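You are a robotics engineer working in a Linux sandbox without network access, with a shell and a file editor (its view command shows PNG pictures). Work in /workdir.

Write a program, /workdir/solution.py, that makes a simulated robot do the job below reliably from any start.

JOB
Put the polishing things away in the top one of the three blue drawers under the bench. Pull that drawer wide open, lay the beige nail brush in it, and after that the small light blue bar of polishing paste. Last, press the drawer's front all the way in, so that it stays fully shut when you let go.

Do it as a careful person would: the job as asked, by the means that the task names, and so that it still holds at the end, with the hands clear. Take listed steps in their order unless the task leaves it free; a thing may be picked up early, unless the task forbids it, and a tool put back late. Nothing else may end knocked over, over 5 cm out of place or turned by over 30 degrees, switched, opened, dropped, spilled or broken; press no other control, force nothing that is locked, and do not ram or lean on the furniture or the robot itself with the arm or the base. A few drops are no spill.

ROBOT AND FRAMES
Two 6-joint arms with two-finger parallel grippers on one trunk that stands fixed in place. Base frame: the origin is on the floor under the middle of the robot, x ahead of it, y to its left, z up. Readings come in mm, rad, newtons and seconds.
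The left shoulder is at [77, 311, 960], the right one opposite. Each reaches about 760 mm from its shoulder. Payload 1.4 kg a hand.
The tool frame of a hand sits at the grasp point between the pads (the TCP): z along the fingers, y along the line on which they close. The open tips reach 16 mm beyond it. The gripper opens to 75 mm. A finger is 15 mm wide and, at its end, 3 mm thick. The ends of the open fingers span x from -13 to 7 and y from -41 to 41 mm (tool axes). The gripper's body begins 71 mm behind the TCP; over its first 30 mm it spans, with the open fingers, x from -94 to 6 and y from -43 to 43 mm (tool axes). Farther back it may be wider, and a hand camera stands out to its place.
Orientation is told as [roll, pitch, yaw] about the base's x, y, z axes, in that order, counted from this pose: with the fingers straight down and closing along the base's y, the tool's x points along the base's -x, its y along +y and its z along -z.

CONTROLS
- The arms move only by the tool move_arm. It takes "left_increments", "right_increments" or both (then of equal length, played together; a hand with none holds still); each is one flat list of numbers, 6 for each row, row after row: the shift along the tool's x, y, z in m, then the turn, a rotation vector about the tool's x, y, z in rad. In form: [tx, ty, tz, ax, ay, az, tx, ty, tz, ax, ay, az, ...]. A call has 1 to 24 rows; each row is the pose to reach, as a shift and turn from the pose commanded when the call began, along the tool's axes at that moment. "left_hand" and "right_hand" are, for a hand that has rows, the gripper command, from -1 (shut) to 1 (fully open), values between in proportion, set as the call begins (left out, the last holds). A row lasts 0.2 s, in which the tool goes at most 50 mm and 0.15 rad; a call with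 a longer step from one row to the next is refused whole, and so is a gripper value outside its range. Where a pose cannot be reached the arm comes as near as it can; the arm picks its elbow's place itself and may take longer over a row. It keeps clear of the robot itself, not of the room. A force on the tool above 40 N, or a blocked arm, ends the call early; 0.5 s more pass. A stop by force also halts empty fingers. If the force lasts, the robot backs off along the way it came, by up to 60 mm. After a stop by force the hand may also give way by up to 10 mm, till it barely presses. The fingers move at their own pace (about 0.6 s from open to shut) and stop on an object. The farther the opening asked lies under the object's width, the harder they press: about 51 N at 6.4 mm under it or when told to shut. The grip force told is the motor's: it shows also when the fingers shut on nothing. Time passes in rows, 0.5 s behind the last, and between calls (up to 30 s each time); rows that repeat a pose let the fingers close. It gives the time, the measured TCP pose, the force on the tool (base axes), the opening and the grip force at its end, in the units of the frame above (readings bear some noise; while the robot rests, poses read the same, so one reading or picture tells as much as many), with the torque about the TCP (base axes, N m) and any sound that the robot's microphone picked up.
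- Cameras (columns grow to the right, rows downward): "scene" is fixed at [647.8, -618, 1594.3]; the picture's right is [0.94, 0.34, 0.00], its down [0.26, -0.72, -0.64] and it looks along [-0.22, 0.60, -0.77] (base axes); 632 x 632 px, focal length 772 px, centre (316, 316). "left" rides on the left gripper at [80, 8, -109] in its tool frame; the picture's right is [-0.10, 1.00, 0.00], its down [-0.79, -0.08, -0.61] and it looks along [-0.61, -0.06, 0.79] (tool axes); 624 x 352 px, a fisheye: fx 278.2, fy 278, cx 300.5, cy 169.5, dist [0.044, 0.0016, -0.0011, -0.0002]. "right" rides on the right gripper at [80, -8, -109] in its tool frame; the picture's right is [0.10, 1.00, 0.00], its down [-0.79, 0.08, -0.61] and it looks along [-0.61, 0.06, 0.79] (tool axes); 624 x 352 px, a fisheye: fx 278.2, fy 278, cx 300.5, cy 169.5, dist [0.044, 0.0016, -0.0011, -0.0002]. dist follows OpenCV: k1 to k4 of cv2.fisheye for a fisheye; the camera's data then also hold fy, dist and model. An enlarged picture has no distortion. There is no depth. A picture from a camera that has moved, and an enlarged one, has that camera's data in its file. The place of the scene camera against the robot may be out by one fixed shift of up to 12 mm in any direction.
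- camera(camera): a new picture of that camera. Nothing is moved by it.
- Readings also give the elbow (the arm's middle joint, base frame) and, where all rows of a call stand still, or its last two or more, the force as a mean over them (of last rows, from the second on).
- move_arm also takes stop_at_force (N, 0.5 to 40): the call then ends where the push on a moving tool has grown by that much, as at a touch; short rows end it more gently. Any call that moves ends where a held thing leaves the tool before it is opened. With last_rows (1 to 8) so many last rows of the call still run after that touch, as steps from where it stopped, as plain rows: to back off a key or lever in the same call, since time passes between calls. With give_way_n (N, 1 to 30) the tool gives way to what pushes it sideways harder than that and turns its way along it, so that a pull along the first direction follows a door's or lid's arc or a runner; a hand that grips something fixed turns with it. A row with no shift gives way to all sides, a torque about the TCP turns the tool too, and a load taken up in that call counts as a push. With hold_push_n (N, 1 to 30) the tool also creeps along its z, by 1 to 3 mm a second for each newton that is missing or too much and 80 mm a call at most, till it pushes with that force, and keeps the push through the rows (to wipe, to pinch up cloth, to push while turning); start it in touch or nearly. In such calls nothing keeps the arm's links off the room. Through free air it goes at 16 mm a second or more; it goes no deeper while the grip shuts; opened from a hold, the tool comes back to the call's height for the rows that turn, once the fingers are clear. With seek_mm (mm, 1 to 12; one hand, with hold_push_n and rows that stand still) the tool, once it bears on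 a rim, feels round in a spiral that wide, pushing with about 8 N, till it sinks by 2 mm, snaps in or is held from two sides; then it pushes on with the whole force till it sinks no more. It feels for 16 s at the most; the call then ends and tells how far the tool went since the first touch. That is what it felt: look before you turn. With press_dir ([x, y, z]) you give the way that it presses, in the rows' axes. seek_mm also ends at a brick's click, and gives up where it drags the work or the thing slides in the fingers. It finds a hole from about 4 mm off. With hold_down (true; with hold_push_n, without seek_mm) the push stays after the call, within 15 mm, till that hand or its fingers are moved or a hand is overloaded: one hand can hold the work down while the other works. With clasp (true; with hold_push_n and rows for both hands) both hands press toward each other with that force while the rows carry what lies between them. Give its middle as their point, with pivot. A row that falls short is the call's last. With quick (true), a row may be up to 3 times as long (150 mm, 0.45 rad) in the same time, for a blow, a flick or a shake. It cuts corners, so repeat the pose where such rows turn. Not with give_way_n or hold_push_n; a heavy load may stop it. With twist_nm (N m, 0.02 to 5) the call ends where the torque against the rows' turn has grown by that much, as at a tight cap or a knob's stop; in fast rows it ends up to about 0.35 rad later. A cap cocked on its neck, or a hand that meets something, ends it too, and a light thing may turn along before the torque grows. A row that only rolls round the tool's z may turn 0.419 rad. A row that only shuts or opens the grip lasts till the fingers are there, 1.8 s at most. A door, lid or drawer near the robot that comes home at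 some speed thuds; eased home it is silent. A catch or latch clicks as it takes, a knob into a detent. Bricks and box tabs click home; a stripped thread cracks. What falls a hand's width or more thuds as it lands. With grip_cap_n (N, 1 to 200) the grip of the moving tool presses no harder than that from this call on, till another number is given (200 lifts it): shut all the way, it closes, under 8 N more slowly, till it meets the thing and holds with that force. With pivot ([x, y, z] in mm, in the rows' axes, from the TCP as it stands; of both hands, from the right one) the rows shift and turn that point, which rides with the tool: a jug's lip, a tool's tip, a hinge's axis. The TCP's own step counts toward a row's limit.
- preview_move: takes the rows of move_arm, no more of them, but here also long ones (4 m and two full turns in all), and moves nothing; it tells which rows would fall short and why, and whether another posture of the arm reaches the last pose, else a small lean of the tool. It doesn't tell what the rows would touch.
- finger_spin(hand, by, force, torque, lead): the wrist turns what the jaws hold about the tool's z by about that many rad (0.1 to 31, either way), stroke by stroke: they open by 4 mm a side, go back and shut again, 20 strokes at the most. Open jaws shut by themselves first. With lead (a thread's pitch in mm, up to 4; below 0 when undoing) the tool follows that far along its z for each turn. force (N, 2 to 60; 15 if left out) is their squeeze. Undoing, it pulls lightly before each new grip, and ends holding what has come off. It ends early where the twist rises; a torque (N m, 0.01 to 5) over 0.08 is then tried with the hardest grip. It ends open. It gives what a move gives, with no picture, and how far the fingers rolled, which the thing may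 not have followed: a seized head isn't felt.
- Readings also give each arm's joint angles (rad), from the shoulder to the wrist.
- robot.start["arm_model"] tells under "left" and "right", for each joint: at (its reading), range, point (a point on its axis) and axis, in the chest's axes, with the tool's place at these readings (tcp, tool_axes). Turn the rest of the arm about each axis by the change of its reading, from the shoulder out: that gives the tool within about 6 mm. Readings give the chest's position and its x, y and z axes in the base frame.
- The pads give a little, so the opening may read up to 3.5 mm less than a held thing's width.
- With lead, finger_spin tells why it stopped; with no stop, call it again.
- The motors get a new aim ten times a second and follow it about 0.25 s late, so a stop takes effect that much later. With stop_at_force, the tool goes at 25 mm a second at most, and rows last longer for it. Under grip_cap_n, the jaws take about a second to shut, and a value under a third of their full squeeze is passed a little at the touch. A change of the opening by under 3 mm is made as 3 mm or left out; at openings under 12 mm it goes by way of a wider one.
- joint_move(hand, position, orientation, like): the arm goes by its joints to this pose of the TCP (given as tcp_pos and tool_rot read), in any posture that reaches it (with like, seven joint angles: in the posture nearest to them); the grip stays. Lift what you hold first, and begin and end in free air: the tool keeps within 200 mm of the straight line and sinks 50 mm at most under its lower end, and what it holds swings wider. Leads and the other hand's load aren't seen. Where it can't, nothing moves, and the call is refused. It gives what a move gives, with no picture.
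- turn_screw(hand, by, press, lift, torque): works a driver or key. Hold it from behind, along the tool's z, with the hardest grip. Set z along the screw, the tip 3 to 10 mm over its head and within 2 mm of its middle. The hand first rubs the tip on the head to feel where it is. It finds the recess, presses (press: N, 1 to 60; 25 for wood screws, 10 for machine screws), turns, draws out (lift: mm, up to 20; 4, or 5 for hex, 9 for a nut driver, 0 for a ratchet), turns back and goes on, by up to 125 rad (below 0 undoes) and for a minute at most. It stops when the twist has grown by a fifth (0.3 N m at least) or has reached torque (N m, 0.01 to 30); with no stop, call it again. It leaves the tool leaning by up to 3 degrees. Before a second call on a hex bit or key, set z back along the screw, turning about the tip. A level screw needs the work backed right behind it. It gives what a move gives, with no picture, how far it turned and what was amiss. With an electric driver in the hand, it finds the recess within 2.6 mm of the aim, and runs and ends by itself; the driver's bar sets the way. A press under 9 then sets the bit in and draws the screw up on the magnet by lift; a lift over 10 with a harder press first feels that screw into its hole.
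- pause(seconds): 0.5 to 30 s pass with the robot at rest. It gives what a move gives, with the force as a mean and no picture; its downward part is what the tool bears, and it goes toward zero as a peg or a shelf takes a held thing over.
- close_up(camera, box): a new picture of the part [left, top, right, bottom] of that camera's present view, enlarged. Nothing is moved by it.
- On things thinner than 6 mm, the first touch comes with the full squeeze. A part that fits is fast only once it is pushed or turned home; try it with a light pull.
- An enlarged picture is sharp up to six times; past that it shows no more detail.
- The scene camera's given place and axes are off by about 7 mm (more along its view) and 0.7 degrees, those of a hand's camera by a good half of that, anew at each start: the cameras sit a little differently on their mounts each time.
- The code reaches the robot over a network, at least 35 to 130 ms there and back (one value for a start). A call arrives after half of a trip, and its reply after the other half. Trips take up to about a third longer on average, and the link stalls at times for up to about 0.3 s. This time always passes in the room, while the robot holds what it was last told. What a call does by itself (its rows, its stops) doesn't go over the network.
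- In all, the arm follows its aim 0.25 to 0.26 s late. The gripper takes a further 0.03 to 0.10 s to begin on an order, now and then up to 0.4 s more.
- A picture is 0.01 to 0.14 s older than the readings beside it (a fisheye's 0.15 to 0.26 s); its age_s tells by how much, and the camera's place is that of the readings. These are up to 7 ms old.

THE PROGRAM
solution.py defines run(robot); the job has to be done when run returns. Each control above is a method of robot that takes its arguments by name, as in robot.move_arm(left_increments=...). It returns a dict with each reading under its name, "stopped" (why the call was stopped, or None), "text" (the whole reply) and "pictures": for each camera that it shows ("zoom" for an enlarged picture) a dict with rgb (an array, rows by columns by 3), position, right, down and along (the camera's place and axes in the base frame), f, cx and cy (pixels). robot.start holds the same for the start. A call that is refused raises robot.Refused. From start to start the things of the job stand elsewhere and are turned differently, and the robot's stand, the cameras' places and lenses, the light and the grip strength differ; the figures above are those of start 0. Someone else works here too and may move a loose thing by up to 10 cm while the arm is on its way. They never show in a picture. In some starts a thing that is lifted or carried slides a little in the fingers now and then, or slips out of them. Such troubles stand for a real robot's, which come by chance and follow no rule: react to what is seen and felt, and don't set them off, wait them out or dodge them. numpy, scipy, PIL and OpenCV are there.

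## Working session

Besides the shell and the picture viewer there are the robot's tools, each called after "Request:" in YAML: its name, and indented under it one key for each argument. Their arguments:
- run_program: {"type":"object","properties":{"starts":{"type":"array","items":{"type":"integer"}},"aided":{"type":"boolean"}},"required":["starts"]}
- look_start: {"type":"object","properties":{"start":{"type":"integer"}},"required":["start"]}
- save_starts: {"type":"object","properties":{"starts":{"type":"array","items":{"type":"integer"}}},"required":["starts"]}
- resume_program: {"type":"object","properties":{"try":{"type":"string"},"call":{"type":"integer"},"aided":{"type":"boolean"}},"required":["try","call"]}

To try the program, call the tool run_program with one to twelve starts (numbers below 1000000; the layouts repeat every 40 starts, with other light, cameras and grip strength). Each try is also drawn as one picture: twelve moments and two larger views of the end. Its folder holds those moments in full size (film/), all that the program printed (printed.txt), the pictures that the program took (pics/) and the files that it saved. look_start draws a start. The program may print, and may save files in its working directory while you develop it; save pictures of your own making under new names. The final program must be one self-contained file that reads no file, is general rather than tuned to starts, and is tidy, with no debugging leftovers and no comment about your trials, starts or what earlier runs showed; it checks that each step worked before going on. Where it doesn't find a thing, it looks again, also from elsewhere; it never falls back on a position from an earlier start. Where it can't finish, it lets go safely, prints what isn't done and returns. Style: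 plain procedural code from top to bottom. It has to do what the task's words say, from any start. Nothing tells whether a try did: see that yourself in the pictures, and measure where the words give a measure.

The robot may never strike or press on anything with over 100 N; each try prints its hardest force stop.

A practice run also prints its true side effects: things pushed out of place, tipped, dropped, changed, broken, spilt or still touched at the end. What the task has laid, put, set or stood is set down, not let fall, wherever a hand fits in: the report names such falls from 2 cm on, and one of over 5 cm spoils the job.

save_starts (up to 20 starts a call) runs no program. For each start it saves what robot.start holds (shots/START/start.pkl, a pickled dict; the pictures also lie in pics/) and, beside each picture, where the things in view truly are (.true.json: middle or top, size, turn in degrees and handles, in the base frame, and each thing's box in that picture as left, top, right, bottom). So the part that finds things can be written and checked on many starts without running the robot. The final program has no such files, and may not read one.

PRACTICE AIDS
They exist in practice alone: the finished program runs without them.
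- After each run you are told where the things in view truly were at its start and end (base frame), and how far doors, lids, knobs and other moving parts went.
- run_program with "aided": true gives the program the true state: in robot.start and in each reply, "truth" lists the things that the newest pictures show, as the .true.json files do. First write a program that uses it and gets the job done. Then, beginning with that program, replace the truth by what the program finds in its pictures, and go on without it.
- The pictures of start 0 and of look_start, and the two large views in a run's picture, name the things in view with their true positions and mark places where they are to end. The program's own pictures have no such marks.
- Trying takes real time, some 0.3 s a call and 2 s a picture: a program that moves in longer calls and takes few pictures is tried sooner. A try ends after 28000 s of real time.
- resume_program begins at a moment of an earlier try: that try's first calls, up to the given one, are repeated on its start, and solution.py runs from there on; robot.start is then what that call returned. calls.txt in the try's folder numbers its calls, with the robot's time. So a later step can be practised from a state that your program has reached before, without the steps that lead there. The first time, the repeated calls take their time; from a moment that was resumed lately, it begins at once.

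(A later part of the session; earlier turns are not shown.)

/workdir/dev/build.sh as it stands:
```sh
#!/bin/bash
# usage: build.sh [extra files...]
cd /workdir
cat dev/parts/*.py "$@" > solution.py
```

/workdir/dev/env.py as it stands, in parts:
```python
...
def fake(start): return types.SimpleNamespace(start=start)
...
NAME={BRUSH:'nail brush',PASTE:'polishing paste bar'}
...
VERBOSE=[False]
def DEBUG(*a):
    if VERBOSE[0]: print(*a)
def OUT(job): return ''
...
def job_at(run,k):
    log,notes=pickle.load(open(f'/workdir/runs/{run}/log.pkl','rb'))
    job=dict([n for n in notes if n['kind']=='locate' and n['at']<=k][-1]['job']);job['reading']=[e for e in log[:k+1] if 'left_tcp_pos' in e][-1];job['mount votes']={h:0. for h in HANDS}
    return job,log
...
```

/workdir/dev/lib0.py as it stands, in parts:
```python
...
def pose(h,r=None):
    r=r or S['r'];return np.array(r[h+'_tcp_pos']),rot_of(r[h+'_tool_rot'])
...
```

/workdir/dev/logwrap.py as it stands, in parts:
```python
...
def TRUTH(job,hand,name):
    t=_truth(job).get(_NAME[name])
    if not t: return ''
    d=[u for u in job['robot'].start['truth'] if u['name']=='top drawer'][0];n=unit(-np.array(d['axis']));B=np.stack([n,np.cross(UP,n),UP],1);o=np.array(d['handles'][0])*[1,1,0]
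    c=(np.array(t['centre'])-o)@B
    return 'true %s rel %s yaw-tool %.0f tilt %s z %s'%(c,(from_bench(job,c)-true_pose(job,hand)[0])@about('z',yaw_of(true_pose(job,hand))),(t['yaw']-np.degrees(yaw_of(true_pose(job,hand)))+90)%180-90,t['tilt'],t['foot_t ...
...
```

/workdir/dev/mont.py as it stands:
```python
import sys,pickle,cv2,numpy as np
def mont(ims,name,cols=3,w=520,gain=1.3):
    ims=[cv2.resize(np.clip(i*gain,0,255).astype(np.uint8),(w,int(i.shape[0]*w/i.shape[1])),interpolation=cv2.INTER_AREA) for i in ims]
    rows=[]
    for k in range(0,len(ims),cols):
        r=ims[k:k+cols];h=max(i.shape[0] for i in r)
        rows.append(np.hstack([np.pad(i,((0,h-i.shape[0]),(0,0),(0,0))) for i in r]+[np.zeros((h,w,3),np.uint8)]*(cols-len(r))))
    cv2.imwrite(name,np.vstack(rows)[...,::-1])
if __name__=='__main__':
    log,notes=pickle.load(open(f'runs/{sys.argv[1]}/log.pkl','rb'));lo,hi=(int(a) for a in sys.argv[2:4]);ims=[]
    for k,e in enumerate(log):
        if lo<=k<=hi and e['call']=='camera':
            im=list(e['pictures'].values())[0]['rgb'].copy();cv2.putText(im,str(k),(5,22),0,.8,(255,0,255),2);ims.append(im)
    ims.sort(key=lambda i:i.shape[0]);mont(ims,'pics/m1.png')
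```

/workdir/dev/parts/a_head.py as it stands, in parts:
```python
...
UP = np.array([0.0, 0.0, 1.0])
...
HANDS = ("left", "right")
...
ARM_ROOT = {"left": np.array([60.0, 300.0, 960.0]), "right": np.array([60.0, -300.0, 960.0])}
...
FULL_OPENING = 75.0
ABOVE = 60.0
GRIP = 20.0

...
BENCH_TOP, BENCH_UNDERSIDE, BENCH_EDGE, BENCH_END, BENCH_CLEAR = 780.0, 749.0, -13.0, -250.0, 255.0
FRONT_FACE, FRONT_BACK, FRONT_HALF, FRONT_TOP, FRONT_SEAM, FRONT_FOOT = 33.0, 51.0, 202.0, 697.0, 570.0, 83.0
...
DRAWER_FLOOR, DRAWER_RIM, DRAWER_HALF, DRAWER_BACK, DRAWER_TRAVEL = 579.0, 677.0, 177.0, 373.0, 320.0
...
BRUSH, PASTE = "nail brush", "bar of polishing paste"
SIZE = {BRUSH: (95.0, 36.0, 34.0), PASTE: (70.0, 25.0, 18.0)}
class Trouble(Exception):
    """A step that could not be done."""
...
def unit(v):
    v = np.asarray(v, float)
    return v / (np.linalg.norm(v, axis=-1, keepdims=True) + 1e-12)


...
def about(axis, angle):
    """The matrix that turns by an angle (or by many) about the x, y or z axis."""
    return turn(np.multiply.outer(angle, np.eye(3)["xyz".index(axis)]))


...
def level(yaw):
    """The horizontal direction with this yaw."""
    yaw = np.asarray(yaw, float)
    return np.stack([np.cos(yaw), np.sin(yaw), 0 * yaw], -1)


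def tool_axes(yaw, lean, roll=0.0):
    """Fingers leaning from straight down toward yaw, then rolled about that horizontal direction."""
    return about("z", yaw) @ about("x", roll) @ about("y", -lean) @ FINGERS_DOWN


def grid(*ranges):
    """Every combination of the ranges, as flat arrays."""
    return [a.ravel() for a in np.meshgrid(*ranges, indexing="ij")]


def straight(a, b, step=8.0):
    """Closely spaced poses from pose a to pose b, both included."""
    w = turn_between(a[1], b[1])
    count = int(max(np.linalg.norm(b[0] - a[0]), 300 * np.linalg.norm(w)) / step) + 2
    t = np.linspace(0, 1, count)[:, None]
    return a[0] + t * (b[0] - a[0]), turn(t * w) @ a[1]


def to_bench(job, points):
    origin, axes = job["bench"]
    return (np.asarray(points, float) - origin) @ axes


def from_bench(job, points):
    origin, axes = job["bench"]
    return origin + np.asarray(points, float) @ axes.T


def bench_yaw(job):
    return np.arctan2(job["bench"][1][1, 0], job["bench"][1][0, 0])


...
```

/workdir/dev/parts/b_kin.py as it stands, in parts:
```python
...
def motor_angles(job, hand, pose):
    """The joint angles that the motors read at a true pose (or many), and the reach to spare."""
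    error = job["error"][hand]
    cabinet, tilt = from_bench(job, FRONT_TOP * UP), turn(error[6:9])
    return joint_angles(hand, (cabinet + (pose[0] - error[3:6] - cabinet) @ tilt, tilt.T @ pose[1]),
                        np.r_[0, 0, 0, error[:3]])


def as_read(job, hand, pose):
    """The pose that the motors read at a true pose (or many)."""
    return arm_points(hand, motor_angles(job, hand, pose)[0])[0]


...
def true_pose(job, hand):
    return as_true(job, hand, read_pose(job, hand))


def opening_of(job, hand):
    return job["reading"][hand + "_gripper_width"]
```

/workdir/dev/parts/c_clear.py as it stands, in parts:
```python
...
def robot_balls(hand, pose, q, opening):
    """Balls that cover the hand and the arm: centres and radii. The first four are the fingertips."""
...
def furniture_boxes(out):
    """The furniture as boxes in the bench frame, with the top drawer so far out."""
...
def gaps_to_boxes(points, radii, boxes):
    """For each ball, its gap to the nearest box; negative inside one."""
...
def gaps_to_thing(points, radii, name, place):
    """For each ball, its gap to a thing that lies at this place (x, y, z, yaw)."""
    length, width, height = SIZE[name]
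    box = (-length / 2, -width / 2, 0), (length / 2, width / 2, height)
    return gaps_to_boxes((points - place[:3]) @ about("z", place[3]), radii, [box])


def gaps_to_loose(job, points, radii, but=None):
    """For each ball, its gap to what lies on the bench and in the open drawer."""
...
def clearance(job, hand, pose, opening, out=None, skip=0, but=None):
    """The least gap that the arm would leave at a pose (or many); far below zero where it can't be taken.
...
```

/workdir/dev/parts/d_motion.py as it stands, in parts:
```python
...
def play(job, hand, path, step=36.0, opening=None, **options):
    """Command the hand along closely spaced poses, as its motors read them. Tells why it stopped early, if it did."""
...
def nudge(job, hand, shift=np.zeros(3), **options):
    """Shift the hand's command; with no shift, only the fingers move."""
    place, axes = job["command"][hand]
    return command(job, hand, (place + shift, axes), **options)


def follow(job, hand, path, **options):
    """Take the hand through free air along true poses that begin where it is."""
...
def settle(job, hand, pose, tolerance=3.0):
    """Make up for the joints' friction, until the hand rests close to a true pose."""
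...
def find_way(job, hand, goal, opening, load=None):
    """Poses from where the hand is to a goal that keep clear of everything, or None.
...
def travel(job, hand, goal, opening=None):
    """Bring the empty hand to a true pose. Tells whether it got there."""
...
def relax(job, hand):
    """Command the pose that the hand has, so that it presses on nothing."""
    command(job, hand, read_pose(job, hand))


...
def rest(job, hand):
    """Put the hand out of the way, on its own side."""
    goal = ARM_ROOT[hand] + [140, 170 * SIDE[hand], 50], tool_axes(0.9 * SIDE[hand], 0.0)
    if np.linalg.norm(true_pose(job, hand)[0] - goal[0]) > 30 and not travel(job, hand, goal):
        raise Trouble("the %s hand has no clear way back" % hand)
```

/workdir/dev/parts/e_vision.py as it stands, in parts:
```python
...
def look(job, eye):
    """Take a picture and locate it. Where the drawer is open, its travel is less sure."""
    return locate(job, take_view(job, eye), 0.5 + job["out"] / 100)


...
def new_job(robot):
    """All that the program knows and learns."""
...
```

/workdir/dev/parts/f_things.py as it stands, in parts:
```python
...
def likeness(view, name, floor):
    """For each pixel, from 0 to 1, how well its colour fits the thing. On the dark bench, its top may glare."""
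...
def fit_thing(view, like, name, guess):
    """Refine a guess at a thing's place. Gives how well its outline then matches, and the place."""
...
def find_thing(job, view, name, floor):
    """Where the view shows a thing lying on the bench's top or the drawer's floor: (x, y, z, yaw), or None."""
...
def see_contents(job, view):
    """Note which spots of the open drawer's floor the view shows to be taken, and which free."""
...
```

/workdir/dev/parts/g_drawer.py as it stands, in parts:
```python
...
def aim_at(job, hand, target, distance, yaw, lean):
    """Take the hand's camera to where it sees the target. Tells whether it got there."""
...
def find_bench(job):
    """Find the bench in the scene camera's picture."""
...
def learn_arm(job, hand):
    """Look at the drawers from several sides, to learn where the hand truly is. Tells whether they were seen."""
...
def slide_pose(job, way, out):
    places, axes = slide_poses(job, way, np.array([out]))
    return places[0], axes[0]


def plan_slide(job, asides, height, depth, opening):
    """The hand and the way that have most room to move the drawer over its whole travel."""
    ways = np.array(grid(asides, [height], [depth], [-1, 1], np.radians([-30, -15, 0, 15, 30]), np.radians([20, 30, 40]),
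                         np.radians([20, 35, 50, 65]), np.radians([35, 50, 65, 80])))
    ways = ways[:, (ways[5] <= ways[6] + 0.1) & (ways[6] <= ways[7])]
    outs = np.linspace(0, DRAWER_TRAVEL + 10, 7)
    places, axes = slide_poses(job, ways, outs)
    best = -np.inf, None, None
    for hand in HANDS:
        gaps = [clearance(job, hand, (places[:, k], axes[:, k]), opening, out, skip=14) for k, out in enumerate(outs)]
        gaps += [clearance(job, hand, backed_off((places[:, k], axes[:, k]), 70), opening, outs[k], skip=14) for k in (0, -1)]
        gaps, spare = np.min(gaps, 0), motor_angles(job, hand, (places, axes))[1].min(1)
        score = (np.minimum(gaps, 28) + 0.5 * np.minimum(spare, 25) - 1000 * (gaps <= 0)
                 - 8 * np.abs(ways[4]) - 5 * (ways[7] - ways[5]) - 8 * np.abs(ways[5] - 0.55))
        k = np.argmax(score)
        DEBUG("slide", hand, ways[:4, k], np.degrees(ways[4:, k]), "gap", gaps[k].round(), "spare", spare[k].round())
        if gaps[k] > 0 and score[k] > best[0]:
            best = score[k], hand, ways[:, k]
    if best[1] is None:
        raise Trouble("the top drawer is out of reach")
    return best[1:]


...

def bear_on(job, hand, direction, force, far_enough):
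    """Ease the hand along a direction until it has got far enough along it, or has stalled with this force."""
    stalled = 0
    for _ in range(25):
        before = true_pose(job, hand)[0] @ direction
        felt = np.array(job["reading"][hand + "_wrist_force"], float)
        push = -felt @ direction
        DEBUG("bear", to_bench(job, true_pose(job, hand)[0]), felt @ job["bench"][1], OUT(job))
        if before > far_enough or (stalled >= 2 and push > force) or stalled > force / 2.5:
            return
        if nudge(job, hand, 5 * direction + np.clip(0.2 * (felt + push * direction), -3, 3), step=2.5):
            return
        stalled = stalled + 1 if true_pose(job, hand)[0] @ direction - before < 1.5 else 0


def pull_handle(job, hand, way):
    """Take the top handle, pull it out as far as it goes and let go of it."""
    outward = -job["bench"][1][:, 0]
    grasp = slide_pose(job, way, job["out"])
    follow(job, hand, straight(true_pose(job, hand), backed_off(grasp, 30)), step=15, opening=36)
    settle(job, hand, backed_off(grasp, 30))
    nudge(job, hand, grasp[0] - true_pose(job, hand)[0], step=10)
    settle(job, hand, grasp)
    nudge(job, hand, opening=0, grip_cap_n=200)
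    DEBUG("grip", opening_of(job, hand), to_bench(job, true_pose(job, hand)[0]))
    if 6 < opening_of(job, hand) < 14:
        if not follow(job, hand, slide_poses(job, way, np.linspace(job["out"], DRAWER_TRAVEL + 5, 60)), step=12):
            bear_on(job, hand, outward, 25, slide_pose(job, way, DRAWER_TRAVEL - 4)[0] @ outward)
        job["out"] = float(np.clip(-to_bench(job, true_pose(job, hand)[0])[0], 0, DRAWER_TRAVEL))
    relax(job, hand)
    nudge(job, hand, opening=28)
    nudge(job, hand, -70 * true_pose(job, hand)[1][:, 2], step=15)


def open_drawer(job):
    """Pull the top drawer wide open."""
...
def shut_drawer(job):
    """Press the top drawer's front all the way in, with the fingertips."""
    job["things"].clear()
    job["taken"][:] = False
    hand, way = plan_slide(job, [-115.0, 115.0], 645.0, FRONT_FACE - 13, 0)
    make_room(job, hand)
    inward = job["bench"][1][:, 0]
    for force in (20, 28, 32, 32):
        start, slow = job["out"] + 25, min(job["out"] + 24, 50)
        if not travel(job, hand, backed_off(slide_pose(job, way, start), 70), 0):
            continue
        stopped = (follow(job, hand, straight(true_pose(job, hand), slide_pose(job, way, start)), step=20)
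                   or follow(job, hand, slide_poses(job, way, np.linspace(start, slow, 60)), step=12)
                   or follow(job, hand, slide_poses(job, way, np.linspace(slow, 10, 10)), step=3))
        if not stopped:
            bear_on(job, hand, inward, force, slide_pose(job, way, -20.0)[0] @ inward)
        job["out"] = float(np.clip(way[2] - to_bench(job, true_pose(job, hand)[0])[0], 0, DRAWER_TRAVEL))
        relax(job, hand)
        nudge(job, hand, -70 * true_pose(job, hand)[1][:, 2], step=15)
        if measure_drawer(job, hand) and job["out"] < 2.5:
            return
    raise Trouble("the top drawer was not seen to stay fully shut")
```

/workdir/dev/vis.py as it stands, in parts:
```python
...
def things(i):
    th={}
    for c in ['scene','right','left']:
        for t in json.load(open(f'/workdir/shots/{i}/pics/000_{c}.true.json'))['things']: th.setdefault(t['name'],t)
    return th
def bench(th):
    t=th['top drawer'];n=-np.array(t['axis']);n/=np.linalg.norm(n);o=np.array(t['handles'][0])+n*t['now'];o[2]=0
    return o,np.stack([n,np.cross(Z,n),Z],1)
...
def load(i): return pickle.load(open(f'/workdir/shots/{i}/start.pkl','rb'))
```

View /workdir/runs/008_start2/film.png

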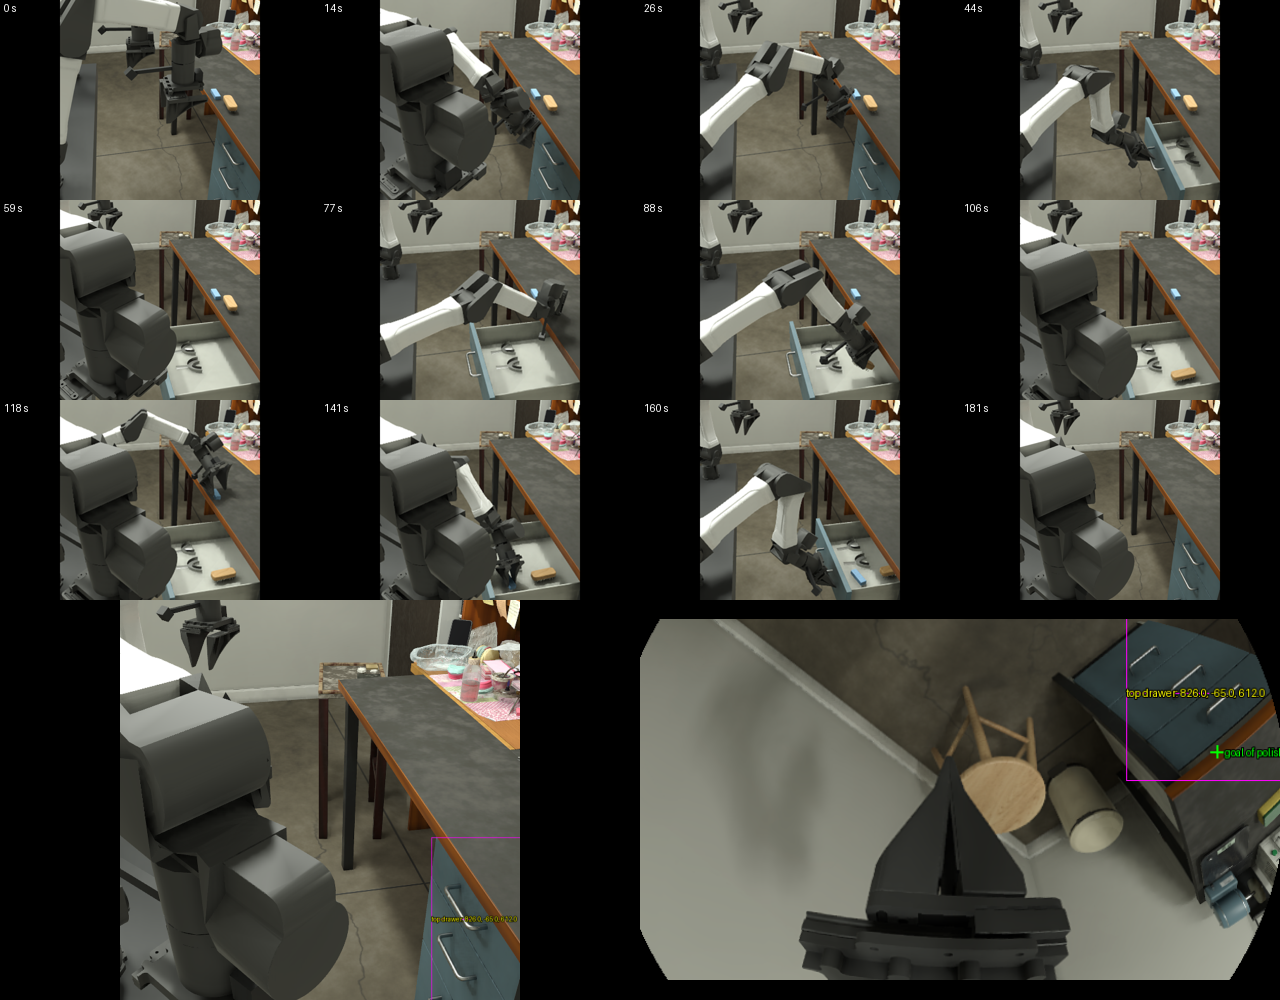

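```bash
cd /workdir; cat > dev/parts/h_plan.py <<'E'

# ------------------------------------------------- planning with the things

def lean_of(pose):
    return np.arccos(-pose[1][..., 2, 2])


def yaw_of(pose):
    """The horizontal direction of the fingers, square to the line on which they close."""
    return np.arctan2(-pose[1][..., 0, 1], pose[1][..., 1, 1])


def tip_depth(lean):
    """How far the fingertips reach below the TCP."""
    return np.maximum(5 * np.sin(lean) + 13 * np.cos(lean), 16 * np.cos(lean) - 9 * np.sin(lean))


def raised(pose, height):
    return pose[0] + height * UP, pose[1]


def withdrawn(pose, distance):
    """The pose so far upward and back along the fingers."""
    return pose[0] + distance * unit(UP - pose[1][..., 2]), pose[1]


def one_of(poses, k):
    return poses[0][k], poses[1][k]


def tightness(gaps, wanted):
    """The cost of leaving less room than wanted; an overlap is ruled out."""
    return np.where(gaps > 0, 5 * np.maximum(1 - gaps / wanted, 0) ** 2, np.inf)


def tilt_cost(tilt):
    return 4 * tilt ** 2


def touching(name, poses, along, height, tilt):
    """Where the hand is when the low end of a tilted thing first touches, if the thing lies flat at these poses."""
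    reach = SIZE[name][0] / 2 - np.sign(tilt) * along
    ahead = np.sign(tilt) * reach * (1 - np.cos(tilt)) + height * np.sin(tilt)
    rise = reach * np.abs(np.sin(tilt)) - height * (1 - np.cos(tilt))
    return poses[0] + ahead[:, None] * level(yaw_of(poses)) + rise[:, None] * UP, poses[1]


def place_options(job, hand, name, along, height, lean):
    """The ways to lay a thing on the free floor of the drawer, if it was taken so far along, so high and with this lean.

    Gives their costs, the hand's poses at the first touch and at the end, and the thing's places.
    """
    length, width, _ = SIZE[name]
    inward, aside, yaws = grid(np.arange(90, 320, 12.0) - job["out"], np.arange(-144, 145, 12.0),
                               bench_yaw(job) + np.radians(np.arange(-105, 106, 15)))
    middles = from_bench(job, np.c_[inward, aside, 0 * aside + DRAWER_FLOOR])
    spine = middles[:, None] + level(yaws)[:, None] * (np.linspace(-0.5, 0.5, 5)[:, None] * (length - width)) + 15 * UP
    walls = [box for box in furniture_boxes(job["out"]) if box[1][2] > DRAWER_FLOOR]
    room = np.minimum(gaps_to_boxes(to_bench(job, spine), width / 2, walls), gaps_to_loose(job, spine, width / 2, name))
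    room = room.min(1) - 6
    which, leans = grid(np.flatnonzero(room > 0), np.radians(np.arange(10, 53, 6)))
    heights = np.maximum(height, tip_depth(leans))
    poses = middles[which] + along * level(yaws[which]) + heights[:, None] * UP, tool_axes(yaws[which], leans)
    touch = touching(name, poses, along, height, lean - leans)
    spare = np.minimum(motor_angles(job, hand, poses)[1], motor_angles(job, hand, touch)[1] + 5) - 3
    which, poses, touch, spare = which[spare > 0], one_of(poses, spare > 0), one_of(touch, spare > 0), spare[spare > 0]
    gaps = np.min([clearance(job, hand, poses, width + 22, skip=14, but=name),
                   clearance(job, hand, withdrawn(touch, 12), width, skip=10, but=name) - 4,
                   clearance(job, hand, withdrawn(touch, 40), width, but=name) - 6], 0)
    cost = tightness(room[which], 28) + tightness(gaps, 22) + tightness(spare, 18)
    return cost, touch, poses, np.c_[middles[which], yaws[which]]


def laying_costs(job, name, hands=HANDS):
    """For each hand that can lay the thing in the drawer: the costs and leans of its best ways to."""
    found = {}
    for hand in hands:
        cost, _, poses, _ = place_options(job, hand, name, -5.0, SIZE[name][2] / 2 + 3, 1.0)
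        leans = lean_of(poses).round(2)
        if np.isfinite(cost).any():
            found[hand] = np.array([(cost[leans == lean].min(), lean) for lean in np.unique(leans)]).T
    return found


def plan_grasp(job, name, place, laying):
    """The best grasp of a thing at this place, such that it can then be laid in the drawer.

    The jaws may come askew: they turn the thing as they shut.
    """
    length, _, height = SIZE[name]
    ends, skews, leans, rolls, alongs = grid([0, np.pi], np.radians(np.arange(-48, 49, 8)), np.radians(np.arange(0, 81, 4)),
                                             np.radians([-8, -4, 0, 4, 8]), np.linspace(-0.3, 0.15, 7) * length)
    heights = tip_depth(leans) + np.maximum(height - 25, 1.5 + 30 * np.abs(rolls))
    grasps = (place[:3] + alongs[:, None] * level(place[3] + ends) + heights[:, None] * UP,
              tool_axes(place[3] + ends + skews, leans, rolls))
    awkward = 6 * skews ** 2 + 50 * rolls ** 2 + 25 * (alongs / length) ** 2
    best = {"cost": np.inf}
    for hand, (lay_costs, lay_leans) in laying.items():
        q, spare = motor_angles(job, hand, grasps)
        near = np.flatnonzero(spare > 2)
        poses = one_of(grasps, near)
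        centres, radii = robot_balls(hand, poses, q[near], FULL_OPENING)
        slack = np.minimum(*(gaps_to_thing(centres + lift * UP, radii, name, place).min(1) for lift in (0, 10)))
        gaps = np.minimum(clearance(job, hand, poses, FULL_OPENING, skip=14, but=name),
                          clearance(job, hand, raised(poses, ABOVE), FULL_OPENING, but=name))
        cost = (awkward[near] + 2 * tightness(slack, 11) + tightness(gaps, 16) + tightness(spare[near], 14)
                + (lay_costs + tilt_cost(leans[near, None] - lay_leans)).min(1))
        if len(cost) and cost.min() < best["cost"]:
            k = np.argmin(cost)
            best = {"cost": cost[k], "hand": hand, "pose": one_of(poses, k), "along": alongs[near[k]], "opening": FULL_OPENING, "slack": slack[k]}
    return best


def plan_push(job, name, place, laying):
    """The best way to turn a thing for a grasp, by pushing on one of its ends with shut fingertips."""
    length, width, height = SIZE[name]
    best = {"cost": np.inf}
    for end, side, angle in zip(*grid([-1, 1], [-1, 1], np.radians([25, 40, 55]))):
        along, ahead = end * level(place[3]), side * level(place[3] + np.pi / 2)
        pivot, swings = place[:3] - 0.29 * length * along, about("z", end * side * np.linspace(0, angle, 5))
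        contact = place[:3] + 0.34 * length * along - (width / 2 + 5) * ahead + (height / 2 - 1) * UP
        tips = np.vstack([contact - 13 * ahead, pivot + swings @ (contact - pivot)])
        after = np.r_[pivot + swings[-1] @ (place[:3] - pivot), place[3] + end * side * angle]
        skews, leans, rolls = grid(np.radians(np.arange(-60, 61, 10)), np.radians(np.arange(20, 86, 4)), np.radians([-30, 0, 30]))
        axes = tool_axes(place[3] + side * np.pi / 2 + end * side * angle / 2 + skews, leans) @ about("z", rolls)
        paths = tips[:, None] - axes @ [-3, 0, 10], np.repeat(axes[None], len(tips), 0)
        then = None
        for hand in laying:
            q, spare = motor_angles(job, hand, paths)
            centres, radii = robot_balls(hand, paths, q, 0.0)
            slack = np.minimum(gaps_to_thing(centres[0], radii, name, place).min(1),
                               gaps_to_thing(centres[-1, :, 4:], radii[4:], name, after).min(1))
            gaps = np.minimum(clearance(job, hand, paths, 0.0, skip=14, but=name).min(0),
                              clearance(job, hand, raised(one_of(paths, 0), ABOVE), 0.0))
            cost = 2 + skews ** 2 + rolls ** 2 + tightness(slack, 10) + tightness(gaps, 14) + tightness(spare.min(0), 10)
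            k = np.argmin(cost)
            if cost[k] < best["cost"]:
                then = then or min(plan_grasp(job, name, after, laying)["cost"], 30 - 5 * angle)
                if cost[k] + then < best["cost"]:
                    best = {"cost": cost[k] + then, "hand": hand, "pose": (paths[0][0, k], axes[k]), "opening": 0.0,
                            "push": (paths[0][:, k], paths[1][:, k]), "dbg": (np.degrees([angle, skews[k], leans[k], rolls[k]]), cost[k], then)}
    return best


def plan_taking(job, name, hands):
    """The best first move on a thing: a grasp, or a push where that makes the grasp much easier."""
    laying = laying_costs(job, name, hands)
    grasp = plan_grasp(job, name, job["things"][name], laying)
    if grasp["cost"] < 5:
        return grasp
    return min(grasp, plan_push(job, name, job["things"][name], laying), key=lambda plan: plan["cost"])


def cost_of_next(job, name, place):
    """How hard it will be to put the other thing away once this one lies at this place."""
    later = dict(job, things={**job["things"], name: place})
    cost = 0.0
    for following in job["things"].keys() - {name, *job["laid"]}:
        laying = laying_costs(later, following)
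        cost += min(40, *(plan_grasp(later, following, job["things"][following] + [0, 0, 0, angle], laying)["cost"]
                          + 4 * abs(angle) for angle in (0.0, -0.8, 0.8)))
    return cost


def plan_places(job, name, plan):
    """Some places in the drawer for a thing, best first: the hand's first touch and last pose, and the thing's place."""
    height = plan["pose"][0][2] - job["things"][name][2]
    cost, touch, poses, places = place_options(job, plan["hand"], name, plan["along"], height, lean_of(plan["pose"]))
    cost = cost + tilt_cost(lean_of(plan["pose"]) - lean_of(poses))
    chosen = []
    while len(chosen) < 10 and np.isfinite(cost).any():
        k = np.argmin(cost)
        chosen.append((cost[k] + cost_of_next(job, name, places[k]), k, cost[k]))
        cost[np.linalg.norm(places[:, :2] - places[k, :2], axis=1) < 22] = np.inf
    DEBUG("places", *[np.r_[c, c0, to_bench(job, places[k, :3])[:2].round(), np.degrees([places[k, 3] - bench_yaw(job), lean_of(poses)[k]])] for c, k, c0 in sorted(chosen)[:2]])
    return [(one_of(touch, k), one_of(poses, k), places[k]) for _, k, _ in sorted(chosen)]
E
python3 - <<'E'
p='/workdir/dev/parts/g_drawer.py';s=open(p).read()
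s=s.replace("np.radians([20, 35, 50, 65]), np.radians([35, 50, 65, 80])))","np.radians([20, 35, 50, 65, 80]), np.radians([35, 50, 65, 80, 92, 104])))")
i=s.index("def bear_on(");j=s.index("def pull_handle(")
s=s[:i]+'''def bear_on(job, hand, direction, goal):
    """Ease the hand on along a direction until it is level with the goal, or pushes too hard."""
    for _ in range(12):
        push = -np.dot(job["reading"][hand + "_wrist_force"], direction)
        DEBUG("bear", to_bench(job, true_pose(job, hand)[0]), job["reading"][hand + "_wrist_force"] @ job["bench"][1], OUT(job))
        if (goal[0] - true_pose(job, hand)[0]) @ direction < 0 or push > 32 or nudge(job, hand, 5 * direction, step=2.5):
            return


'''+s[j:]
s=s.replace("DRAWER_TRAVEL + 5, 60)), step=12):","DRAWER_TRAVEL + 10, 60)), step=12):")
s=s.replace("bear_on(job, hand, outward, 25, slide_pose(job, way, DRAWER_TRAVEL - 4)[0] @ outward)","bear_on(job, hand, outward, slide_pose(job, way, DRAWER_TRAVEL - 4))")
s=s.replace("for force in (20, 28, 32, 32):","for press in (20, 30, 40, 40):")
s=s.replace('''            bear_on(job, hand, inward, force, slide_pose(job, way, -20.0)[0] @ inward)
''','''            bear_on(job, hand, inward, slide_pose(job, way, 10.0))
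            nudge(job, hand, press * inward, step=3)
            DEBUG("pressed", to_bench(job, true_pose(job, hand)[0]), job["reading"][hand + "_wrist_force"] @ job["bench"][1], OUT(job))
''')
open(p,'w').write(s)
E
cat > dev/t16.py <<'E'
from env import *
def fake_job(i):
    s=vis.load(i);job=new_job(fake(s));th=vis.things(i);job['bench']=vis.bench(th);job['out']=318.
    job['taken']=TAKEN.copy()
    for k,v in NAME.items(): job['things'][k]=np.r_[th[v]['centre'][:2],780,np.radians(th[v]['yaw'])]
    return job
TAKEN=job_at('008_start19',40)[0]['taken']
def desc(job,name,pl):
    if 'hand' not in pl: return 'NONE'
    if 'push' in pl: return f"PUSH {pl['hand']} cost {pl['cost']:.1f} {pl['dbg']}"
    g=pl['pose'];sk=(np.degrees(yaw_of(g)-job['things'][name][3])+90)%180-90
    return f"{pl['hand']:5s} cost {pl['cost']:4.1f} lean {np.degrees(lean_of(g)):3.0f} skew {sk:3.0f} along {pl['along']:3.0f} slack {pl['slack']:2.0f}"
if __name__=='__main__':
  np.set_printoptions(legacy='1.25')
  for r in TAKEN[::2]: print(''.join('#' if a else '.' for a in r))
  for i in map(int,sys.argv[1:]):
    job=fake_job(i)
    if i in(13,17,16):
        VERBOSE[0]=True;j0=dict(job,things={},taken=TAKEN&False);plan_slide(j0,[0.],648,0,20);plan_slide(j0,[-115,115],645,20,0)
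    for name in (BRUSH,PASTE):
        VERBOSE[0]=False;t=time.time();pl=plan_taking(job,name,HANDS)
        if 'push' in pl:
            print(i,name[:4],desc(job,name,pl),'| direct',desc(job,name,plan_grasp(job,name,job['things'][name],laying_costs(job,name))))
            lay=laying_costs(job,name);job['things'][name]=min((job['things'][name]+[0,0,0,a] for a in(-.7,.7)),key=lambda p:plan_grasp(job,name,p,lay)['cost']);pl=plan_grasp(job,name,job['things'][name],lay)
        print(i,name[:4],desc(job,name,pl),end=' ');VERBOSE[0]=True
        if 'hand' in pl: job['things'][name]=plan_places(job,name,pl)[0][2];job['laid'].append(name)
    print('   time',round(time.time()-t))
E
mv dev/parts/i_move.py dev/i_old.py; python3 dev/t16.py 1 2 7 10 13 14 19 6 16 17
```

```text
.................................................................
.................................................................
.................................................................
.................................................................
.................................................................
..#####.............................#####.............#####......
..#####.............................#####.............#####......
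#.#####.............................####...............######....
..#####.............................####...............######....
..####..............................####...............#####.....
...####.........................#####................######..###.
..#####........................#######....#........#########..###
..#####.......................###############.....##########....#
...####.......................######..#######.....##########.....
...####......................##.###....#######...###########.##..
...####..........................#......#...##....##...####...#..
...####..........................................................
...####..........................................................
....###..........................................................
...#####.........................................................
...#####.........................................................
...#####.........................................................
...#####.........................................................
...#####.........................................................
...###...........................................................
..###............................................................
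1 nail PUSH left cost 5.9 (array([ 40., -30.,  84.,   0.]), 2.5435463400210208, 3.37037331673444) | direct left  cost 11.0 lean  76 skew  32 along -21 slack  4
1 nail left  cost  2.9 lean  64 skew   8 along  -7 slack 12 places [  15.1    2.  -192.   -60.   -75.    46. ] [  16.8    3.8 -156.   -60.   -60.    52. ]
1 bar  left  cost 13.0 lean  64 skew  16 along  -5 slack 16 places [  12.   12. -216.   84.  -75.   16.]
   time 1
2 nail PUSH left cost 2.8 (array([40.,  0., 52.,  0.]), 2.0, 0.8174734976470512) | direct right cost  7.7 lean  64 skew -32 along -21 slack  4
2 nail right cost  0.6 lean  64 skew  -8 along   0 slack 12 places [  2.8   0.7 -72.  -72.    0.   46. ] [  3.7   1.6 -72.  -48.   15.   46. ]
2 bar  left  cost  2.1 lean  49 skew  24 along   0 slack 13 places [   0.1    0.1 -192.   -60.   -90.    40. ] [   1.    1. -168.  -60.  -75.   46.]
   time 1
7 nail left  cost  2.6 lean  64 skew -16 along   0 slack  8 places [   9.9    1.3 -204.   -60.  -105.    40. ] [  10.9    1.3 -156.   -60.   -60.    46. ]
7 bar  PUSH left cost 30.7 (array([ 25., -20.,  60., -30.]), 2.866873766402944, 27.81833843500709) | direct NONE
7 bar  left  cost  6.4 lean  64 skew -32 along -21 slack 10 places [  1.3   1.3 -36.   72.    0.   46. ] [  1.4   1.4 -96.  -72.  -60.   40. ]
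   time 3
10 nail PUSH left cost 4.9 (array([55.,  0., 80.,  0.]), 2.0, 2.8938594406180718) | direct left  cost  8.6 lean  72 skew  24 along -28 slack  7
10 nail right cost  3.2 lean  76 skew -16 along -14 slack  7 places [  6.5   1.4 -60.  -72.    0.   46. ] [  7.3   2.2 -84.  -72.   15.   40. ]
10 bar  PUSH left cost 5.0 (array([ 40., -20.,  76.,   0.]), 2.1218469679146836, 2.8696908171473265) | direct left  cost  5.1 lean  64 skew  32 along   0 slack  9
10 bar  left  cost  2.7 lean  60 skew   8 along   0 slack 19 places [   2.1    2.1 -192.   -48.   -75.    46. ] [   4.2    4.2 -168.   -48.   -60.    46. ]
   time 3
slide left [  0. 648.   0.   1.] [ 0. 30. 35. 92.] gap 13.0 spare 23.0
slide right [  0. 648.   0.  -1.] [ 0. 30. 35. 92.] gap 13.0 spare 95.0
slide left [115. 645.  20.   1.] [ 0. 30. 35. 92.] gap 13.0 spare 85.0
slide right [-115.  645.   20.   -1.] [ 0. 30. 35. 92.] gap 13.0 spare 32.0
13 nail PUSH left cost 10.4 (array([25., 30., 56., 30.]), 5.076785230700721, 5.293766295712578) | direct left  cost 12.3 lean  52 skew -32 along -21 slack  4
13 nail left  cost  2.3 lean  48 skew  -8 along -21 slack 13 places [  2.3   0.1 -36.  -36.    0.   46. ] [  2.4   0.2 -48.  -60.  -15.   46. ]
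13 bar  left  cost  2.1 lean  49 skew  24 along   0 slack 13 places [   0.1    0.1 -192.   -60.   -90.    40. ] [   0.1    0.1 -168.   -60.   -75.    40. ]
   time 1
14 nail left  cost 13.7 lean  52 skew  24 along -14 slack  7 places [  9.3   5.5 -36.   96.  -15.   46. ] [ 10.8   7.  -36.   48.  -30.   46. ]
14 bar  PUSH left cost 2.4 (array([55.,  0., 24.,  0.]), 2.0, 0.4252812954937121) | direct right cost  7.6 lean  60 skew -48 along  10 slack  6
14 bar  right cost  0.9 lean  60 skew  -8 along  -5 slack 19 places [   0.5    0.5 -168.   -60.   -75.    40. ] [   0.6    0.6 -204.   -60.  -105.    40. ]
   time 6
19 nail PUSH left cost 2.5 (array([55., 10., 68.,  0.]), 2.030461741978671, 0.4583306953656964) | direct right cost  7.1 lean  56 skew -24 along -21 slack  7
19 nail right cost  0.3 lean  60 skew   0 along   0 slack 14 places [  1.4   0.6 -60.  -60.    0.   46. ] [  1.6   0.6 -84.  -72.   15.   40. ]
19 bar  left  cost  0.8 lean  64 skew  -8 along   0 slack 18 places [   0.7    0.7 -180.   -60.   -75.    40. ] [   1.4    1.4 -204.   -60.   -90.    40. ]
   time 1
6 nail left  cost  8.6 lean  44 skew   0 along   0 slack 14 places [ 10.    6.7 -36.   96.  -15.   46. ] [ 11.3   8.  -48.   60.  -30.   46. ]
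6 bar  right cost  3.3 lean  68 skew   8 along -16 slack 18 places [  1.2   1.2 -60.  -72.  -15.   46. ] [  1.2   1.2 -48.  -48.  -15.   46. ]
   time 1
slide left [  0. 648.   0.  -1.] [ 0. 20. 20. 35.] gap -280.0 spare -180.0
slide right [  0. 648.   0.  -1.] [ 0. 30. 35. 92.] gap 15.0 spare 38.0
slide left [115. 645.  20.  -1.] [ 0. 20. 20. 35.] gap -274.0 spare -174.0
slide right [115. 645.  20.  -1.] [ 0. 30. 35. 35.] gap 25.0 spare 81.0
16 nail right cost  0.1 lean  48 skew   0 along   0 slack 13 places [  1.6   0.1 -60.  -60.    0.   46. ] [   2.     0.9 -168.   -60.   -75.    34. ]
16 bar  right cost  1.5 lean  68 skew   0 along   0 slack 19 places [   1.4    1.4 -168.   -60.   -75.    34. ] [   2.6    2.6 -192.   -60.   -75.    28. ]
   time 1
slide left [  0. 648.   0.   1.] [-30.  30.  35.  92.] gap 7.0 spare 51.0
slide right [  0. 648.   0.   1.] [15. 30. 35. 35.] gap 33.0 spare 29.0
slide left [115. 645.  20.   1.] [ 0. 30. 35. 80.] gap 12.0 spare 26.0
slide right [-115.  645.   20.    1.] [-15.  30.  35.  50.] gap 29.0 spare 23.0
17 nail left  cost  0.5 lean  40 skew  -0 along   0 slack 13 places [   1.4    0.5 -204.   -60.  -105.    40. ] [   1.6    0.6 -168.   -60.   -75.    40. ]
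17 bar  left  cost  1.0 lean  40 skew   0 along   0 slack 19 places [   0.8    0.8 -120.   -72.   -75.    40. ] [  1.2   1.2 -84.  -60.  -90.   40. ]
   time 1
```

```bash
cd /workdir; sed -i 's/np.linspace(-0.3, 0.15, 7) \* length/np.linspace(-0.4, 0.16, 8) * length/' dev/parts/h_plan.py
cat > dev/parts/i_move.py <<'E'

# -------------------------------------------------------- finding the things

def floor_of(place):
    return BENCH_TOP if place[2] > FRONT_TOP else DRAWER_FLOOR


def note_things(job, view, name):
    """Note where a view shows the things that are yet to be laid. Tells whether this one was among them."""
    found = {}
    for each in SIZE.keys() - set(job["laid"]):
        for floor in (DRAWER_FLOOR, BENCH_TOP):
            place = find_thing(job, view, each, floor)
            if place is not None:
                found[each] = place
    job["things"].update(found)
    return name in found


def aim_into_drawer(job, hand):
    return aim_at(job, hand, from_bench(job, [FRONT_BACK + 135 - job["out"], 0, DRAWER_FLOOR]), 330, bench_yaw(job), 0.1)


def nearer_first(target):
    return sorted(HANDS, key=lambda hand: np.linalg.norm(target - ARM_ROOT[hand]))


def seek(job, name):
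    """Find a thing on the bench or in the drawer: with the scene camera, or else with the hands' cameras."""
    for hand in HANDS:
        rest(job, hand)
    if note_things(job, look(job, "scene"), name):
        return
    for aside in (100, 300, None, -100, 480):
        target = from_bench(job, [90, aside or 0, BENCH_TOP])
        for hand in nearer_first(target):
            aimed = aim_at(job, hand, target, 300, bench_yaw(job), 0.6) if aside else aim_into_drawer(job, hand)
            if aimed and note_things(job, look(job, hand), name):
                return
    raise Trouble("the %s was not found" % name)


def look_closely(job, name, plan):
    """Look at a thing from nearby, with the hand held much as the plan will have it. Tells whether it was seen."""
    hand, target = plan["hand"], job["things"][name][:3] + SIZE[name][2] / 2 * UP
    fingers = plan["pose"][1][:, 2]
    yaw = np.arctan2(fingers[1], fingers[0]) if "push" in plan else yaw_of(plan["pose"])
    aimed = aim_at(job, hand, target, 210, yaw, min(lean_of(plan["pose"]), 0.9))
    return aimed and note_things(job, look(job, hand), name)


def seen_off(job, hand, name, limit):
    """Look from where the hand is at a thing. Gives how far off its noted place it lies, or None if it isn't there."""
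    place, view = job["things"][name], look(job, hand)
    score, seen = fit_thing(view, likeness(view, name, floor_of(place))[0], name, place)
    DEBUG("still", round(score, 2), (seen - place)[:3] @ job["bench"][1], np.degrees([seen[3] - place[3]]))
    there = score > 0.45 and np.linalg.norm((seen - place)[:3]) < limit and abs(seen[3] - place[3]) < limit / 60
    return (seen - place)[:3] if there else None


# --------------------------------------------------------- moving the things

def holds(job, hand, name):
    return SIZE[name][1] - 11 < opening_of(job, hand) < SIZE[name][1] + 4


def go_straight(job, hand, pose, step):
    """Take the hand straight to a true pose. Tells why it stopped early, if it did."""
    return follow(job, hand, straight(true_pose(job, hand), pose), step=step)


def let_go(job, hand, opening, way_out):
    """Open the fingers without a jerk and take them off the thing."""
    relax(job, hand)
    nudge(job, hand, opening=opening)
    go_straight(job, hand, way_out, 12)


def come_down(job, hand, pose):
    """From above, bring the fingertips down beside a thing. Tells whether they got down."""
    if go_straight(job, hand, raised(pose, 32), 10):
        return False
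    settle(job, hand, raised(pose, 32), 2.0)
    if nudge(job, hand, pose[0] - true_pose(job, hand)[0], step=7) or true_pose(job, hand)[0][2] > pose[0][2] + 18:
        return False
    settle(job, hand, pose, 2.0)
    DEBUG("down", (true_pose(job, hand)[0] - pose[0]) @ job["bench"][1], job["reading"][hand + "_wrist_force"])
    return true_pose(job, hand)[0][2] < pose[0][2] + 8


def push_round(job, plan):
    """From above a thing, turn it by a push on one of its ends."""
    hand, start = plan["hand"], plan["pose"]
    if come_down(job, hand, start):
        offset = job["command"][hand][0] - as_read(job, hand, start)[0]
        places, axes = as_read(job, hand, plan["push"])
        if not play(job, hand, (places + offset * UP, axes), step=5):
            settle(job, hand, one_of(plan["push"], -1))
    here = true_pose(job, hand)
    go_straight(job, hand, (here[0] + 15 * unit(start[0] - plan["push"][0][-1]), here[1]), 8)
    go_straight(job, hand, raised(true_pose(job, hand), ABOVE), 15)


def pick_up(job, name, plan):
    """From above a thing, grip it and lift it. Tells whether it is then held."""
    hand, grasp = plan["hand"], plan["pose"]
    if come_down(job, hand, grasp):
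        nudge(job, hand, opening=0, grip_cap_n=FIRM_GRIP)
        nudge(job, hand)
    DEBUG("gripped", opening_of(job, hand), job["reading"][hand + "_grasp_force"], TRUTH(job, hand, name))
    if holds(job, hand, name):
        go_straight(job, hand, raised(grasp, 50), 10)
    DEBUG("lifted", opening_of(job, hand), TRUTH(job, hand, name))
    if holds(job, hand, name):
        return True
    let_go(job, hand, FULL_OPENING, raised(grasp, ABOVE + 20))
    return False


def set_down(job, hand, name, touch, pose):
    """Let the held thing's low end touch, then let it swivel in a light grip until it lies flat, and let go."""
    settle(job, hand, raised(touch, 10))
    DEBUG("over", opening_of(job, hand), TRUTH(job, hand, name))
    nudge(job, hand, touch[0] - true_pose(job, hand)[0], step=5)
    nudge(job, hand, opening=0, grip_cap_n=LIGHT_GRIP)
    DEBUG("touch", opening_of(job, hand), job["reading"][hand + "_grasp_force"], TRUTH(job, hand, name))
    nudge(job, hand, pose[0] - true_pose(job, hand)[0], step=5)
    settle(job, hand, raised(pose, -2))
    DEBUG("laid", opening_of(job, hand), (true_pose(job, hand)[0] - pose[0]) @ job["bench"][1], job["reading"][hand + "_wrist_force"], TRUTH(job, hand, name))
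    let_go(job, hand, SIZE[name][1] + 22, withdrawn(pose, 70))


def lay_in_drawer(job, name, plan, places):
    """Carry the thing in the hand to one of the places and set it down there. Tells whether it stayed in the hand."""
    hand, grasp = plan["hand"], plan["pose"]
    length, width, height = SIZE[name]
    middle = job["things"].pop(name)[:3] + height / 2 * UP - grasp[0]
    spine = middle + np.linspace(-0.5, 0.5, 4)[:, None] * (length - width) * level(yaw_of(grasp))
    load = spine @ grasp[1], np.hypot(width, height) / 2
    for touch, pose, place in places + [(grasp, grasp, None)]:
        path = find_way(job, hand, withdrawn(touch, 40), width, load)
        DEBUG("way", path is not None)
        stopped = path is None or follow(job, hand, path, step=22) or go_straight(job, hand, withdrawn(touch, 12), 8)
        if not holds(job, hand, name):
            return False
        if not stopped:
            set_down(job, hand, name, touch, pose)
            if place is not None:
                job["things"][name] = place
            return place is not None
    raise Trouble("there is no clear way for the %s" % name)


def put_away(job, name):
    """Take a thing from wherever it lies and lay it in the open drawer."""
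    doubted = np.full(3, np.inf)
    for _ in range(15):
        if name not in job["things"]:
            seek(job, name)
        plan = plan_taking(job, name, HANDS)
        if "hand" not in plan:
            raise Trouble("the %s is out of reach" % name)
        hand = plan["hand"]
        if not look_closely(job, name, plan):
            del job["things"][name]
            continue
        plan, place = plan_taking(job, name, [hand]), job["things"][name]
        DEBUG("plan", DESC(job, name, plan), TRUTH(job, hand, name))
        if "hand" not in plan:
            continue
        places = [] if "push" in plan else plan_places(job, name, plan)
        if not travel(job, hand, raised(plan["pose"], ABOVE), plan["opening"]):
            continue
        off = seen_off(job, hand, name, 15)
        if off is None and np.linalg.norm(place[:3] - doubted) > 10:
            doubted = place[:3].copy()
            continue
        off = np.zeros(3) if off is None else off * [0.8, 0.8, 0.5]
        place[:3] += off
        plan["pose"] = plan["pose"][0] + off, plan["pose"][1]
        if "push" in plan:
            plan["push"] = plan["push"][0] + off, plan["push"][1]
            push_round(job, plan)
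            DEBUG("pushed", TRUTH(job, hand, name))
            job["things"][name] = plan["after"]
        elif pick_up(job, name, plan) and lay_in_drawer(job, name, plan, places):
            DEBUG("after", TRUTH(job, hand, name))
            off = seen_off(job, hand, name, 30)
            if off is None:
                seek(job, name)
            else:
                job["things"][name][:3] += off
            if floor_of(job["things"][name]) == DRAWER_FLOOR:
                job["laid"].append(name)
                return
    raise Trouble("the %s could not be put in the drawer" % name)


def run(robot):
    job = new_job(robot)
    find_bench(job)
    for hand in HANDS:
        rest(job, hand)
    for hand in HANDS:
        learn_arm(job, hand)
    open_drawer(job)
    for hand in nearer_first(job["bench"][0]):
        if aim_into_drawer(job, hand):
            see_contents(job, look(job, hand))
            break
    put_away(job, BRUSH)
    put_away(job, PASTE)
    shut_drawer(job)
    for hand in HANDS:
        rest(job, hand)
E
python3 - <<'E'
p='/workdir/dev/parts/a_head.py';s=open(p).read()
s=s.replace("GRIP = 20.0","FIRM_GRIP, LIGHT_GRIP = 20.0, 4.0")
open(p,'w').write(s)
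p='/workdir/dev/parts/h_plan.py';s=open(p).read()
s=s.replace('"push": (paths[0][:, k], paths[1][:, k]), "dbg"','"push": (paths[0][:, k], paths[1][:, k]), "after": after, "dbg"')
open(p,'w').write(s)
E
cat >> dev/logwrap.py <<'E'
def DESC(job,name,pl):
    if 'hand' not in pl: return 'NONE'
    at='at %s %.0f'%(to_bench(job,job['things'][name][:3]).round(),np.degrees(job['things'][name][3]-bench_yaw(job)))
    if 'push' in pl: return f"PUSH {pl['hand']} cost {pl['cost']:.1f} {pl['dbg'][0]} {at}"
    g=pl['pose'];sk=(np.degrees(yaw_of(g)-job['things'][name][3])+90)%180-90
    return f"{pl['hand']} cost {pl['cost']:.1f} lean {np.degrees(lean_of(g)):.0f} skew {sk:.0f} along {pl['along']:.0f} slack {pl['slack']:.0f} {at}"
E
dev/build.sh dev/logwrap.py; python3 -c "import solution"
```

```text
(no output)
```

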